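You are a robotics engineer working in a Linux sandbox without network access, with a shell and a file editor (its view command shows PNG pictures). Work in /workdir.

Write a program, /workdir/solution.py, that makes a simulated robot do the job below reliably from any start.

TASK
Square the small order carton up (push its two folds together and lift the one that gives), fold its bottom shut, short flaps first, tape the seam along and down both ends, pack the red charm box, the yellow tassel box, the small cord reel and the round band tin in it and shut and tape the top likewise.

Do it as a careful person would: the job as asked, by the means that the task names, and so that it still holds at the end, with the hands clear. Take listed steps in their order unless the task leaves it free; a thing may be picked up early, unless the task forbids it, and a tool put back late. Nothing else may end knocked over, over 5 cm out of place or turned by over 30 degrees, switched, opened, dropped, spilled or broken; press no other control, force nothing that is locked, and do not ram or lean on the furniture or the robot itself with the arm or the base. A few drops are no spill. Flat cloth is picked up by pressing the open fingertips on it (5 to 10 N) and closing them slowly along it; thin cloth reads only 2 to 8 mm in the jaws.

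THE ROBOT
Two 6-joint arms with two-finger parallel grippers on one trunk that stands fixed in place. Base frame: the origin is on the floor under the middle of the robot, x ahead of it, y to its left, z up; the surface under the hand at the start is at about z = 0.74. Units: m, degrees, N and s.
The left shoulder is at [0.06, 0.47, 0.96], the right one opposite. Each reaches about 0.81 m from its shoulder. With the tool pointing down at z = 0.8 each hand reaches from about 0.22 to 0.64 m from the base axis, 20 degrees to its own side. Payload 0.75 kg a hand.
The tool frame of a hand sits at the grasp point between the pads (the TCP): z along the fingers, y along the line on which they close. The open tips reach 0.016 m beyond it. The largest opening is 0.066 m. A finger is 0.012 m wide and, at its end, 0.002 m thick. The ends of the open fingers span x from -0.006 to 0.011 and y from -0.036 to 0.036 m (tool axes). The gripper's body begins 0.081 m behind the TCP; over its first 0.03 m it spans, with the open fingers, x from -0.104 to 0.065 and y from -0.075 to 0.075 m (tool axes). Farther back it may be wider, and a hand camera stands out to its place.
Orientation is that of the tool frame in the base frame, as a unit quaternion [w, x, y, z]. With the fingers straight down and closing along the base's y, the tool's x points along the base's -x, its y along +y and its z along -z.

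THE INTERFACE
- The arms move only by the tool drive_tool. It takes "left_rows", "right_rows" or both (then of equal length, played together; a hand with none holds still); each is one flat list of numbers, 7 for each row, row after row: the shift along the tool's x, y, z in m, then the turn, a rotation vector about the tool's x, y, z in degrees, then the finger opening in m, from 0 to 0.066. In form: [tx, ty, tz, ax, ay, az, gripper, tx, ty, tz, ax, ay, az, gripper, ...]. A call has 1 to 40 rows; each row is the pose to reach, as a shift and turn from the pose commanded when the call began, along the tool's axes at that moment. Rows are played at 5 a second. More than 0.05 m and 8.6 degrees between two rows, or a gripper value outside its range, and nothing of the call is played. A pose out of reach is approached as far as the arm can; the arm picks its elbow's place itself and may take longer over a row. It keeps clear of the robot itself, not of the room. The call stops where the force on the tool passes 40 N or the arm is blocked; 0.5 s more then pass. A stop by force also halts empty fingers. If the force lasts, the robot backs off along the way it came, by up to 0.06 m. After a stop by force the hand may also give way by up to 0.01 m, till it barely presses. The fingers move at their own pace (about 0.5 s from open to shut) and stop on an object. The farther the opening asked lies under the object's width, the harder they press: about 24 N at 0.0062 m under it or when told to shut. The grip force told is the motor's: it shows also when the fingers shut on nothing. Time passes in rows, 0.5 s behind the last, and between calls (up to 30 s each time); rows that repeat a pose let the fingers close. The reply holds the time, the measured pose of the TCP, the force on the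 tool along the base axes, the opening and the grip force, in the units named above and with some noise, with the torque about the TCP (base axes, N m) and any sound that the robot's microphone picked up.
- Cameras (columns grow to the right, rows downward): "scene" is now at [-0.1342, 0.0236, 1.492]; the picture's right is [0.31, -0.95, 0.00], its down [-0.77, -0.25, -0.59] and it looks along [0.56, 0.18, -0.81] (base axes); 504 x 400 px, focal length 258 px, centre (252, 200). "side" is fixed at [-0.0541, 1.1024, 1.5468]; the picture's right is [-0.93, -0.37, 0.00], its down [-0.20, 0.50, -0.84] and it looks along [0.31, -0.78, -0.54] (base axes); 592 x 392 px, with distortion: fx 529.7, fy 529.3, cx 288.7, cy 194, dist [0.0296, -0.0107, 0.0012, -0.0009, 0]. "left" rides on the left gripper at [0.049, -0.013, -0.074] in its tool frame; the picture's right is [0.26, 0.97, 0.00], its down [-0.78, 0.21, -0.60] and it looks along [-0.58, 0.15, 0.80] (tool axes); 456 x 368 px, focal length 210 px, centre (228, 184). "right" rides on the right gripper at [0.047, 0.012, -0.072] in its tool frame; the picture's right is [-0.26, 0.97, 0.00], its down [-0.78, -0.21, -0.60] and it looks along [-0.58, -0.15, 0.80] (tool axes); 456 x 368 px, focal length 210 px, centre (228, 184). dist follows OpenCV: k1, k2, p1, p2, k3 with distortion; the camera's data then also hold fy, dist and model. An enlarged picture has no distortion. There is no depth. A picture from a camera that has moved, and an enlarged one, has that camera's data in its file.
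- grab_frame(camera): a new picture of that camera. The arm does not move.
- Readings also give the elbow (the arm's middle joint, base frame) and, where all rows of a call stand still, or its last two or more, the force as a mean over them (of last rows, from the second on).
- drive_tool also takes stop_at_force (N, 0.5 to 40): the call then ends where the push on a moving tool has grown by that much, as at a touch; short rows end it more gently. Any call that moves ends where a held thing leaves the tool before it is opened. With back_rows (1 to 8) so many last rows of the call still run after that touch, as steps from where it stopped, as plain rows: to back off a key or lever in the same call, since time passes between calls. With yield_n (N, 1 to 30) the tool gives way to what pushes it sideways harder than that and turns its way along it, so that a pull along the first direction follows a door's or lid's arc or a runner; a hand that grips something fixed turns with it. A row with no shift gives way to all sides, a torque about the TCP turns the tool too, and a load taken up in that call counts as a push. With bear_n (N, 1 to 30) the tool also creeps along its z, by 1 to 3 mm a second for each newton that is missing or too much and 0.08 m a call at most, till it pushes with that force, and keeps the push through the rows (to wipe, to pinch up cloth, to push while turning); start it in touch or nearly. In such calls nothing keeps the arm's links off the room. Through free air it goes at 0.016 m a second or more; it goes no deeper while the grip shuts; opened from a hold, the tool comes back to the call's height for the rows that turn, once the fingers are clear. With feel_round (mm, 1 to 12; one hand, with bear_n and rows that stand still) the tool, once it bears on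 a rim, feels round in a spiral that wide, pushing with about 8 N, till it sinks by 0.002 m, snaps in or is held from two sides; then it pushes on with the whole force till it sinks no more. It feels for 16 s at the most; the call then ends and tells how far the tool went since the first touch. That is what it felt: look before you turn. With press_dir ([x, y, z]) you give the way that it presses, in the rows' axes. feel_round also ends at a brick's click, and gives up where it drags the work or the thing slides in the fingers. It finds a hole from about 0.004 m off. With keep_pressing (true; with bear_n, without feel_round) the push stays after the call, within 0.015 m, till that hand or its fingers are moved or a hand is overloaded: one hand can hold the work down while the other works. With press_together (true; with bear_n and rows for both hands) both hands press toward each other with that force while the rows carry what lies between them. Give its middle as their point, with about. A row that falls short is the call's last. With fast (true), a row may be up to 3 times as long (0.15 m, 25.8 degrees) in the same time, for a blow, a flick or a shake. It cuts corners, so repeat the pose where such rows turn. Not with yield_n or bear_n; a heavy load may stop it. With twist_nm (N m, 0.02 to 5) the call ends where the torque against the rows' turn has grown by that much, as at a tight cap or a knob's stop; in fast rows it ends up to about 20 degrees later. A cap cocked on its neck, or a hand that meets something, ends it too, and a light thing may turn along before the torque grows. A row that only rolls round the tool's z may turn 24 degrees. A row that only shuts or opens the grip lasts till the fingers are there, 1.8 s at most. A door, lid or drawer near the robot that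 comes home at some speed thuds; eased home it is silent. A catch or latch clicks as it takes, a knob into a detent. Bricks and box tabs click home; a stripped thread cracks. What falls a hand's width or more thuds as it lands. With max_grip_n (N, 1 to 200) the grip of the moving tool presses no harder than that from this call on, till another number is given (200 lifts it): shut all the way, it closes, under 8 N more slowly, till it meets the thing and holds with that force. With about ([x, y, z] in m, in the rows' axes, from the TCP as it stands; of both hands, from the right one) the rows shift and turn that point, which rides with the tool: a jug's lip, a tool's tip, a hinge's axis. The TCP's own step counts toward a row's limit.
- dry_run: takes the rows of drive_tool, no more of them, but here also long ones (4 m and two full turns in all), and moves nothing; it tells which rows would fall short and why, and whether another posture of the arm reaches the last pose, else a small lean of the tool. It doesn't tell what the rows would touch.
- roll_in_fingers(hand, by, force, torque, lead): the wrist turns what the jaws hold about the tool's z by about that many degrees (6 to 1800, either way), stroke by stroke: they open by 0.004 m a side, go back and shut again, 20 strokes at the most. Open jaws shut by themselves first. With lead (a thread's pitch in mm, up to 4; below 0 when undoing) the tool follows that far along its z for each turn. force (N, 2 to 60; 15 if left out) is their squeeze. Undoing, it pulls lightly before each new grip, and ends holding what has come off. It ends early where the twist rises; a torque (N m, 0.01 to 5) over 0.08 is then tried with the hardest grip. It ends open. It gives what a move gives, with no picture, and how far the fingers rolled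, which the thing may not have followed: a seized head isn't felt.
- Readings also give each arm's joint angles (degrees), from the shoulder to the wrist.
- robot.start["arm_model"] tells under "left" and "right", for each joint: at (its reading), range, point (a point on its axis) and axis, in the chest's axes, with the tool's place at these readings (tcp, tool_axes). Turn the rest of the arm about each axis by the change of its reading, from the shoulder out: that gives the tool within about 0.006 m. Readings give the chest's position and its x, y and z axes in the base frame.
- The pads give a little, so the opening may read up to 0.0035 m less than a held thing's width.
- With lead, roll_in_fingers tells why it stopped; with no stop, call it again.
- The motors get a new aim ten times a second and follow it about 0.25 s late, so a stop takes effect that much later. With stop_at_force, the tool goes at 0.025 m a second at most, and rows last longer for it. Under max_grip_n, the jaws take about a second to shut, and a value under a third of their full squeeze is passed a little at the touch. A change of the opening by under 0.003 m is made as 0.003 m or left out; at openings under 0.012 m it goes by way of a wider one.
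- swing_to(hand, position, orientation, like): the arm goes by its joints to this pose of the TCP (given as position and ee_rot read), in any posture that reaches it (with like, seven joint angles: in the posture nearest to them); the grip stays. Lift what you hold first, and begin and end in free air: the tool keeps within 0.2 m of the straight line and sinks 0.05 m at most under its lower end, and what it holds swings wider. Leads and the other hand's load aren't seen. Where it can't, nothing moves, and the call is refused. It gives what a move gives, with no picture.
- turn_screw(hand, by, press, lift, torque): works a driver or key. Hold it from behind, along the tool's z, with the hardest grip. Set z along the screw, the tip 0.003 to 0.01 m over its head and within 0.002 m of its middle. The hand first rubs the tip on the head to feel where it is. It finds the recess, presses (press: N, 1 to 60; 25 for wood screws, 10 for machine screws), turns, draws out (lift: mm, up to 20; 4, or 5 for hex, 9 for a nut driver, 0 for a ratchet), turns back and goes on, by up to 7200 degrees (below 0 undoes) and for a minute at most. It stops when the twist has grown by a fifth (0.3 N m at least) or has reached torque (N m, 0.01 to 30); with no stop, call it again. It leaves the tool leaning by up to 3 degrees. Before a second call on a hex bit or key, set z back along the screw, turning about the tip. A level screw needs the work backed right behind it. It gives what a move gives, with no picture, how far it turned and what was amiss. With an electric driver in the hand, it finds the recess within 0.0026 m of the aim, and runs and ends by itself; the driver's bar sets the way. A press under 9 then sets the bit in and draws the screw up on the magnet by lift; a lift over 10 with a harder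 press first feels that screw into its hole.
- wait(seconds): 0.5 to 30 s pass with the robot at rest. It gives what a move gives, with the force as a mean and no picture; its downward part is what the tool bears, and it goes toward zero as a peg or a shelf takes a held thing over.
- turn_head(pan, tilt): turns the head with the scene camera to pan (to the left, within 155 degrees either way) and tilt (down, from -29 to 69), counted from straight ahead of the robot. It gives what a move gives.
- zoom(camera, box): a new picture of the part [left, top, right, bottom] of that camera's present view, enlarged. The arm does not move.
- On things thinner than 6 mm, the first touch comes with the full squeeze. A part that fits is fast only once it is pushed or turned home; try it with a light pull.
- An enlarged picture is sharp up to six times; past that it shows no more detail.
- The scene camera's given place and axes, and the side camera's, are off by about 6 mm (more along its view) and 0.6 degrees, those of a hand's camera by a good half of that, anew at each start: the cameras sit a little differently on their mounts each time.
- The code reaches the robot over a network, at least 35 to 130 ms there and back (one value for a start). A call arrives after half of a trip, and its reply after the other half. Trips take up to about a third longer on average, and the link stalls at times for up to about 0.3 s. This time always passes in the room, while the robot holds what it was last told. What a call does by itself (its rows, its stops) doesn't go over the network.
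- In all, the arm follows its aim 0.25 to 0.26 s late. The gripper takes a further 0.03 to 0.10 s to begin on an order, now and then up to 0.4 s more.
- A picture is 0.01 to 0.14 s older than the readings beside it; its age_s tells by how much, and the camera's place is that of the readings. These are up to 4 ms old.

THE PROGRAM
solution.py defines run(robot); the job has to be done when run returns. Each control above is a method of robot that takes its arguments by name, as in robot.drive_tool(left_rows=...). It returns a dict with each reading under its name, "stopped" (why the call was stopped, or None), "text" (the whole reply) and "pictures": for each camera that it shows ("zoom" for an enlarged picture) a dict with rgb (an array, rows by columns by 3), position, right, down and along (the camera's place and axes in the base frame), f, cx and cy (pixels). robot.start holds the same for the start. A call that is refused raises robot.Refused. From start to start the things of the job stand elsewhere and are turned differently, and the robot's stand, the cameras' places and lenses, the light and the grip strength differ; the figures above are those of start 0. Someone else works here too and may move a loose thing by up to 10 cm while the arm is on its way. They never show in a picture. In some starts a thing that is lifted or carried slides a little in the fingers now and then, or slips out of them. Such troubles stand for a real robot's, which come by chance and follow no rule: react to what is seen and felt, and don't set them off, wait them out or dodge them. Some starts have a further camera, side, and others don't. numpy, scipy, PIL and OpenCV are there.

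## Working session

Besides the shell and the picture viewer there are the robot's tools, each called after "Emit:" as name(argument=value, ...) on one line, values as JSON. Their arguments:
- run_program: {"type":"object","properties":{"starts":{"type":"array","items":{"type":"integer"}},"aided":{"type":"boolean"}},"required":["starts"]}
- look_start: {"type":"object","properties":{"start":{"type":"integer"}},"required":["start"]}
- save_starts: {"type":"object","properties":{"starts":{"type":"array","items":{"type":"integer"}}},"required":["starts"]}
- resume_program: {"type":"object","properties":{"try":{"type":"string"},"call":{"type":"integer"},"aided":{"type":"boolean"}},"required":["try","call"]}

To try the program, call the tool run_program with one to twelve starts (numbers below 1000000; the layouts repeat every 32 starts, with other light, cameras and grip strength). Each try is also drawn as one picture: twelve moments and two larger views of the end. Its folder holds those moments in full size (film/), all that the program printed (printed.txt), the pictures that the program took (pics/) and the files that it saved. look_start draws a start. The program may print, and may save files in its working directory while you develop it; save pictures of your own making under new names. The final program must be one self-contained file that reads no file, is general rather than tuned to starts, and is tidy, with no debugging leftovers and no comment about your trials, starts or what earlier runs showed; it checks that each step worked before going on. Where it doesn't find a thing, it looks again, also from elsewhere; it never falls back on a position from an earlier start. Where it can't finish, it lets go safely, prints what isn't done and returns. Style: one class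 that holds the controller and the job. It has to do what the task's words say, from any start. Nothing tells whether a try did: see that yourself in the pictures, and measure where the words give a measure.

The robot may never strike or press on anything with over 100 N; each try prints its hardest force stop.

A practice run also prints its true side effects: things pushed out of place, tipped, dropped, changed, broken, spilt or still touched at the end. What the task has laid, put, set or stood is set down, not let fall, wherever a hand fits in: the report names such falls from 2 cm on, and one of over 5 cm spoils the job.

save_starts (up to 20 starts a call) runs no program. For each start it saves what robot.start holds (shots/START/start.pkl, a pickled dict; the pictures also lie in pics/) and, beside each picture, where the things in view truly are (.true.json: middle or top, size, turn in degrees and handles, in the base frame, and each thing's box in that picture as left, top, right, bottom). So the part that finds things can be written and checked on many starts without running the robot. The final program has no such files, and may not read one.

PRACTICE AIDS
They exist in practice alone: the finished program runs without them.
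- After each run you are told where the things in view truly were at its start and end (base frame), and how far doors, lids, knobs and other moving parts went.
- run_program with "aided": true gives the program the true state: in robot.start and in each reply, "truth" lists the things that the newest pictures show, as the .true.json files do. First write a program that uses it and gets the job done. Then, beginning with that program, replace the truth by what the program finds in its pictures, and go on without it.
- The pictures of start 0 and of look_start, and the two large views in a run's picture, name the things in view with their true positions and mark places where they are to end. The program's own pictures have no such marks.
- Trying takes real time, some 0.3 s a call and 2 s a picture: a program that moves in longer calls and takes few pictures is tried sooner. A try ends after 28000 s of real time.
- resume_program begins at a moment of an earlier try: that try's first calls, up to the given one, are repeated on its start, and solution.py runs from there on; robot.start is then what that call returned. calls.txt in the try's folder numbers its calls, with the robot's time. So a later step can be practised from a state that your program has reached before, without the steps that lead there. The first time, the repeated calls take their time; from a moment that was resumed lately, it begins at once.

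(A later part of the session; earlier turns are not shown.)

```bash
        stretches = ([self.at(along, 0) for along in np.linspace(-0.112, 0.112, 30)], [self.at(END, 0, -down) for down in np.linspace(0.008, 0.04, 8)])
        shares = [sample(view, 'tape', np.array(points)).mean() for points in stretches]
        self.note('taped', shares)
        return min(shares) > 0.85

    def seal(self):
        self.slide(*self.taping)
        self.hold_flaps_shut()
        self.pick(GUN, 0.17)
        self.flaps = 90, 90, 92
        self.find_carton()
        self.lay_tape()
        self.pressing = False
        self.park('left')
        self.put_back('right')
        self.park('right')
        self.find_carton()
        if not self.taped():
            raise Trouble('the tape does not cover the seam')

    # ---------------------------------------------------------------- the job

    def plan(self):
        def shutting(side):
            return [(f'fold the short {side} flaps', self.fold_short_flaps), (f'fold the near {side} flap', self.fold_near_flap),
                    (f'fold the far {side} flap', self.fold_far_flap), (f'tape the {side}', self.seal)]

        return [('find the things', self.survey), ('make room', self.make_room), ('square the carton', self.square),
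                ('stand the carton up', self.stand_up), *shutting('bottom'), ('turn the carton over', self.turn_over),
                ('open the top wide', self.flare_near_flap), *[(f'pack the {name}', partial(self.pack, name)) for name in PACKING], *shutting('top')]

    def run(self):
        steps = self.plan()
        try:
            while steps:
                self.attempt(steps[0][1])
                steps.pop(0)
        except Trouble as trouble:
            print(f'Stopped because {trouble}. Not done: {"; ".join(what for what, _ in steps)}.')
            with suppress(Trouble):
                self.retreat()
'''
open('/workdir/src/job.py','w').write(head+body)
s=open('/workdir/src/geom.py').read()
open('/workdir/src/geom.py','w').write(s.replace("from functools","from contextlib import suppress\nfrom functools"))
s=open('/workdir/dev/aided.py').read()
s=s.replace("if self.stance == 'flat':\n","if self.stance == 'lying' and self.skew < 8:\n").replace("if f and self.stance != 'flat':","if f and self.skew > 8:").replace("return vec(*f['centre'][:2], .8285), yaw","return vec(*f['centre'][:2], TABLE), yaw").replace("if self.stance == 'lying': d -=","if self.stance == 'lying' and self.skew > 8: d -=")
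s=s.replace("        if tag == 'fit':","        if tag == 'trouble': self.say('!TROUBLE', a[0][:90]); self.tr = getattr(self, 'tr', 0) + 1\n        if tag == 'trouble' and self.tr > MAXTR: self.note('end'); raise RuntimeError('dev stop')\n        if tag == 'trouble': return\n        if tag == 'fit':")
s=s.replace("('tips', 'roller')","('tips', 'roller', 'taped')").replace("np.round(x, 2 if np.ndim(x) == 0 else 0)","np.round(x, 2 if np.ndim(x) == 0 or tag == 'taped' else 0)")
s=s.replace("self.peek(self.things[a[0]][0] if a and isinstance(a[0], str) and a[0] in self.things else self.things[GUN][0] if tag == 'gun gripped' else None)","self.peek(self.things[a[0]][0] if a and isinstance(a[0], str) and a[0] in self.things else None)")
s=s.replace("            try: step()","            try: self.attempt(step)").replace("self.note('end'); return\n            if what","return\n            if what").replace("class Dev(Job):","MAXTR = 2\nclass Dev(Job):")
s=s.replace("                if self.hard > 1: self.hard = -99; raise Trouble('dev: force stops')\n","")
open('/workdir/dev/aided.py','w').write(s)
s=open('/workdir/tools/offline.py').read()
s=s.replace("list(s.load[h])","[list(x) for x in LOAD[s.held[h].name]] if s.held[h] else []").replace("'take_gun','tape','return_gun'","'lay_tape','put_back','put_down','flatten','align'")
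s=s.replace("    def find_carton(s): pass","    def find_carton(s): pass\n    def sight_carton(s,*a): return True\n    def taped(s): return True\n    def attempt(s,f,*a): f()\n    def retreat(s): pass\n    def run(s):\n        for _,f in s.plan(): f()").replace("return SIZE[f['name']][1] if 'name' in f else .02","return SIZE[f['name']][1] if f.get('name',GUN)!=GUN else .022")
s=s.replace("s.sent[h]=g[:2]\n","s.sent[h]=g[:2]\n        return True\n")
open('/workdir/tools/offline.py','w').write(s)
P
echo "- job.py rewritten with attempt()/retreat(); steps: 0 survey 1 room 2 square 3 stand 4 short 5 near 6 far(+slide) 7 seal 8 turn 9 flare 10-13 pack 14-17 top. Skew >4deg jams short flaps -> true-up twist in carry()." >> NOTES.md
python3 tools/offline.py 2>&1 | cut -c1-330
```

```text
0:b5 0:c24 1:t4 1:c4 1:b17 1:c26 2:c2 2:b4 2:c28 3:b12!14,26 4:b6 4:c21 5:c2 6:c2 7:b3 9:t2 9:b16 9:c25 10:t3 10:c4 10:b4 11:c3 11:c3 12:b3 12:c14 13:c3 13:b24 14:c27 16:b28 16:c26 18:c4 18:b2 18:c3 19:c21 20:b8 20:c25 21:b21 23:b3 23:c25 24:t4 24:c8 25:b7 25:c26 28:b8 28:c29 29:c4 29:b4 30:c19 31:b2
('lying', 'stand_up', 'the left hand cannot reach its place') 1 [(11, [-11, 73, 37, -86, 101, 20])]
('lying', 'square', 'the right hand cannot reach its place') 1 [(17, [48, 8, 128, -33, 38, 179])]
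l:park/t l q3=-5(10)[-30,58,23,0,98,-40]
l:pick r plat=3(20) tape=-26(30)
l:make_room r q5=-10(10)[11,15,131,0,2,1] cord=3(21) tape=-18(1) q4=-3(1)[-26,-2,158,-173,32,173]
l:put_down r plat=4(20) cord=12(10)
l:square l char=-12(26) tass=-8(17) q2=0(11)[-20,68,45,-48,76,108] q3=-4(11)[-8,66,24,-48,109,90]
l:square r q5=-0(10)[21,25,122,-20,12,119] q6=-2(11)[39,16,119,-32,36,-174]
l:stand_up l q2=-1(11)[-14,69,41,-87,97,22]
b:pick r q5=0(18)[14,11,148,-96,12,-68] plat=-7(4) band=1(16) cord=1(23)
b:lay_tape/t r leaf=-4(13)
b:lay_tape r leaf=-25(13)
b:put_down r q5=0(18)[14,11,148,-94,12,-71] plat=-6(4) band=1(16) cord=1(23)
b:turn_over l char=-5(6)
t:turn_over l char=-9(6)
t:turn_over r tape=7(28)
t:pick/t l leaf=6(16)
t:pick l leaf=3(18)
t:pack/t l leaf=5(16)
t:pick r q5=0(18)[14,11,148,-96,12,-68] plat=-7(4) tape=-41(13)
t:lay_tape/t r leaf=-12(13)
t:lay_tape r leaf=-25(13)
t:put_down r q5=0(18)[14,11,148,-94,12,-71] plat=-6(4)
l:put_down l q3=-4(10)[-32,69,24,0,98,-44]
```

```bash
cd /workdir && wc -l src/*.py dev/aided.py && cat mka.sh && cat src/geom.py
```

```text
  180 src/ctrl.py
  119 src/eye.py
  176 src/geom.py
  620 src/job.py
  185 src/see.py
  117 dev/aided.py
 1397 total
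#!/bin/bash
# mka.sh LAST [run step]: aided build
cd /workdir; python3 - "$@" <<'P'
import sys,os
a=sys.argv[1:]
see=open('src/see.py').read()
s=open('src/geom.py').read()+open('src/eye.py').read()+open('src/job.py').read().replace('#CTRL','\n'+open('src/ctrl.py').read()).replace('#SEE',see)
s+=f'\n\nLAST={a[0]}; RESUME={(a[1],int(a[2])) if len(a)>1 else None}\n'+open('dev/aided.py').read()
open('solution.py','w').write(s)
P
python3 -m py_compile solution.py
from collections import namedtuple
from contextlib import suppress
from functools import partial

import cv2
import numpy as np
from scipy.ndimage import binary_fill_holes
from scipy.optimize import least_squares, minimize
from scipy.spatial.transform import Rotation

HANDS = ('left', 'right')
SIDE = {'left': 1.0, 'right': -1.0}
OTHER = {'left': 'right', 'right': 'left'}
X, Y, Z = np.eye(3)
TABLE = 0.74
OPEN = 0.066
TIP = 0.016


def vec(*a):
    return np.array(a, float)


def norm(v):
    return float(np.linalg.norm(v))


def unit(v):
    return np.asarray(v, float) / norm(v)


def sin(deg):
    return np.sin(np.radians(deg))


def cos(deg):
    return np.cos(np.radians(deg))


def wrap(deg, period=360.0):
    return (deg + period / 2) % period - period / 2


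def heading(deg):
    return vec(cos(deg), sin(deg), 0)


def azimuth(v):
    return float(np.degrees(np.arctan2(v[1], v[0])))


def turn(axis, deg):
    return Rotation.from_rotvec(unit(axis) * np.radians(deg)).as_matrix()


def rotvec(R):
    return np.degrees(Rotation.from_matrix(R).as_rotvec())


def between(a, b, share):
    """The pose that lies this share of the way from pose a to pose b."""
    return a[0] + share * (b[0] - a[0]), a[1] @ Rotation.from_rotvec(share * np.radians(rotvec(a[1].T @ b[1]))).as_matrix()


def frame(z, y):
    """The tool orientation with the fingers along z, closing as nearly along y as possible."""
    z = unit(z)
    y = unit(y - z * (z @ y))
    return np.column_stack([np.cross(y, z), y, z])


def aim(az, tilt, roll=0.0):
    """A tool that points toward az, tilt degrees off straight down; unrolled, its camera is on top."""
    return frame(heading(az) * sin(tilt) - Z * cos(tilt), heading(az - 90)) @ turn(Z, roll)


# The arms: waist, shoulder, elbow, forearm roll, wrist pitch and wrist roll, in degrees.
UPPER, FORE, WRIST, CRANK = 0.3058, 0.3, 0.2, 11.3
LOWEST = vec(-170, -95, 28, -170, 12, -172)
HIGHEST = vec(170, 68, 165, 170, 120, 172)
STIFFNESS = vec(78, 500, 450, 30, 80, 25)  # N m per radian
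DRAG = vec(0.06, 0.65, 0.44, 0.25, 0.26, 0.18)  # degrees by which friction holds each joint back
MOST_STRAIN = 0.05  # how far a command may lie beyond the hand before the arm counts as blocked


def shoulder(hand):
    return vec(0.06, 0.47 * SIDE[hand], 0.96)


def links(hand, q):
    """Elbow, wrist, TCP and tool orientation for one posture or an array of them."""
    q = np.asarray(q, float)
    upper = Rotation.from_euler('ZY', np.stack([q[..., 0], q[..., 1] + CRANK], -1), degrees=True)
    fore = Rotation.from_euler('ZY', np.stack([q[..., 0], q[..., 1] + q[..., 2]], -1), degrees=True)
    R = (fore * Rotation.from_euler('ZYZ', q[..., 3:], degrees=True)).as_matrix()
    elbow = shoulder(hand) + UPPER * upper.as_matrix()[..., 2]
    wrist = elbow + FORE * fore.as_matrix()[..., 2]
    return elbow, wrist, wrist + WRIST * R[..., 2], R


def forward(hand, q):
    return links(hand, q)[2:]


def posture(hand, p, R):
    """The joint angles for a tool pose, with the arm at full stretch if it is too far."""
    w = p - WRIST * R[:, 2] - shoulder(hand)
    d = np.clip(norm(w), 0.05, UPPER + FORE - 1e-6)
    bend = np.degrees(np.arccos((d * d - UPPER ** 2 - FORE ** 2) / (2 * UPPER * FORE)))
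    lean = np.degrees(np.arctan2(norm(w[:2]), w[2]) - np.arccos((UPPER ** 2 + d * d - FORE ** 2) / (2 * UPPER * d)))
    M = (turn(Z, azimuth(w)) @ turn(Y, lean + bend)).T @ R
    pitch = np.degrees(np.arccos(np.clip(M[2, 2], -1, 1)))
    return vec(azimuth(w), lean - CRANK, bend + CRANK, azimuth(M[:, 2]), pitch, azimuth(vec(-M[2, 0], M[2, 1])))


def slack(q):
    """How many degrees a posture keeps from the nearest end of a joint's useful range."""
    return float(min((q - LOWEST).min(), (HIGHEST - q).min()))


def torques(hand, q, force, at):
    """The joint torques with which the arm pushes with this force at a point."""
    elbow, wrist, _, R = links(hand, q)
    across = heading(q[0] + 90)
    along = (wrist - elbow) / FORE
    axes = (Z, across, across, along, turn(along, q[3]) @ across, R[:, 2])
    points = (shoulder(hand), shoulder(hand), elbow, wrist, wrist, wrist)
    return vec(*[a @ np.cross(at - o, force) for a, o in zip(axes, points)])


def hand_shape(gap):
    """Balls (x, y, z, radius in the tool frame) that cover a hand."""
    balls = [(-0.082, 0, -0.108, 0.03), (-0.045, 0, -0.115, 0.02), (0.05, 0, -0.08, 0.018),
             (0, 0, -0.14, 0.038), (0, 0, -0.19, 0.038)]
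    balls += [(0, y, -0.102, 0.026) for y in (-0.055, -0.02, 0.02, 0.055)]
    for s in (-1, 1):
        balls += [(0, s * (gap / 2 + y), z, r) for y, z, r in ((0, 0.012, 0.006), (0.006, -0.018, 0.011), (0.012, -0.055, 0.018))]
    return np.array(balls)


def arm_shape(hand, qs, balls):
    """Centres (postures x balls x 3) and radii of the balls that cover a hand and its forearm."""
    elbow, wrist, p, R = links(hand, np.atleast_2d(qs))
    forearm = [wrist + (elbow - wrist) * s for s in (0.17, 0.35, 0.55, 0.8)]
    centres = np.concatenate([p[:, None] + np.einsum('nij,kj->nki', R, balls[:, :3]), np.stack(forearm, 1)], 1)
    return centres, np.concatenate([balls[:, 3], np.full(4, 0.038)])


def box_distance(points, box):
    """Signed distances from points to a box (centre, axes, half sizes)."""
    centre, axes, half = box
    d = np.abs((points - centre) @ axes) - half
    return np.linalg.norm(np.maximum(d, 0), axis=-1) + np.minimum(d.max(-1), 0)


def block(low, high):
    return (vec(*low) + high) / 2, np.eye(3), (vec(*high) - low) / 2


# A waypoint: the TCP, its orientation, the opening, and a force that is to be exerted at a point.
Way = namedtuple('Way', 'p R gap force at', defaults=(None, None, None))
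# A thing in a hand: where the hand took it, and its middle and yaw there.
Held = namedtuple('Held', 'name way place')


def tip_at(tip, R, gap=None, force=None):
    """The waypoint that brings the middle of the fingertips to a point."""
    return Way(tip - TIP * R[:, 2], R, gap, force, tip)


def moved(way, shift):
    return Way(way.p + shift, way.R, way.gap)


class Trouble(Exception):
    """A step of the job could not be done."""
```

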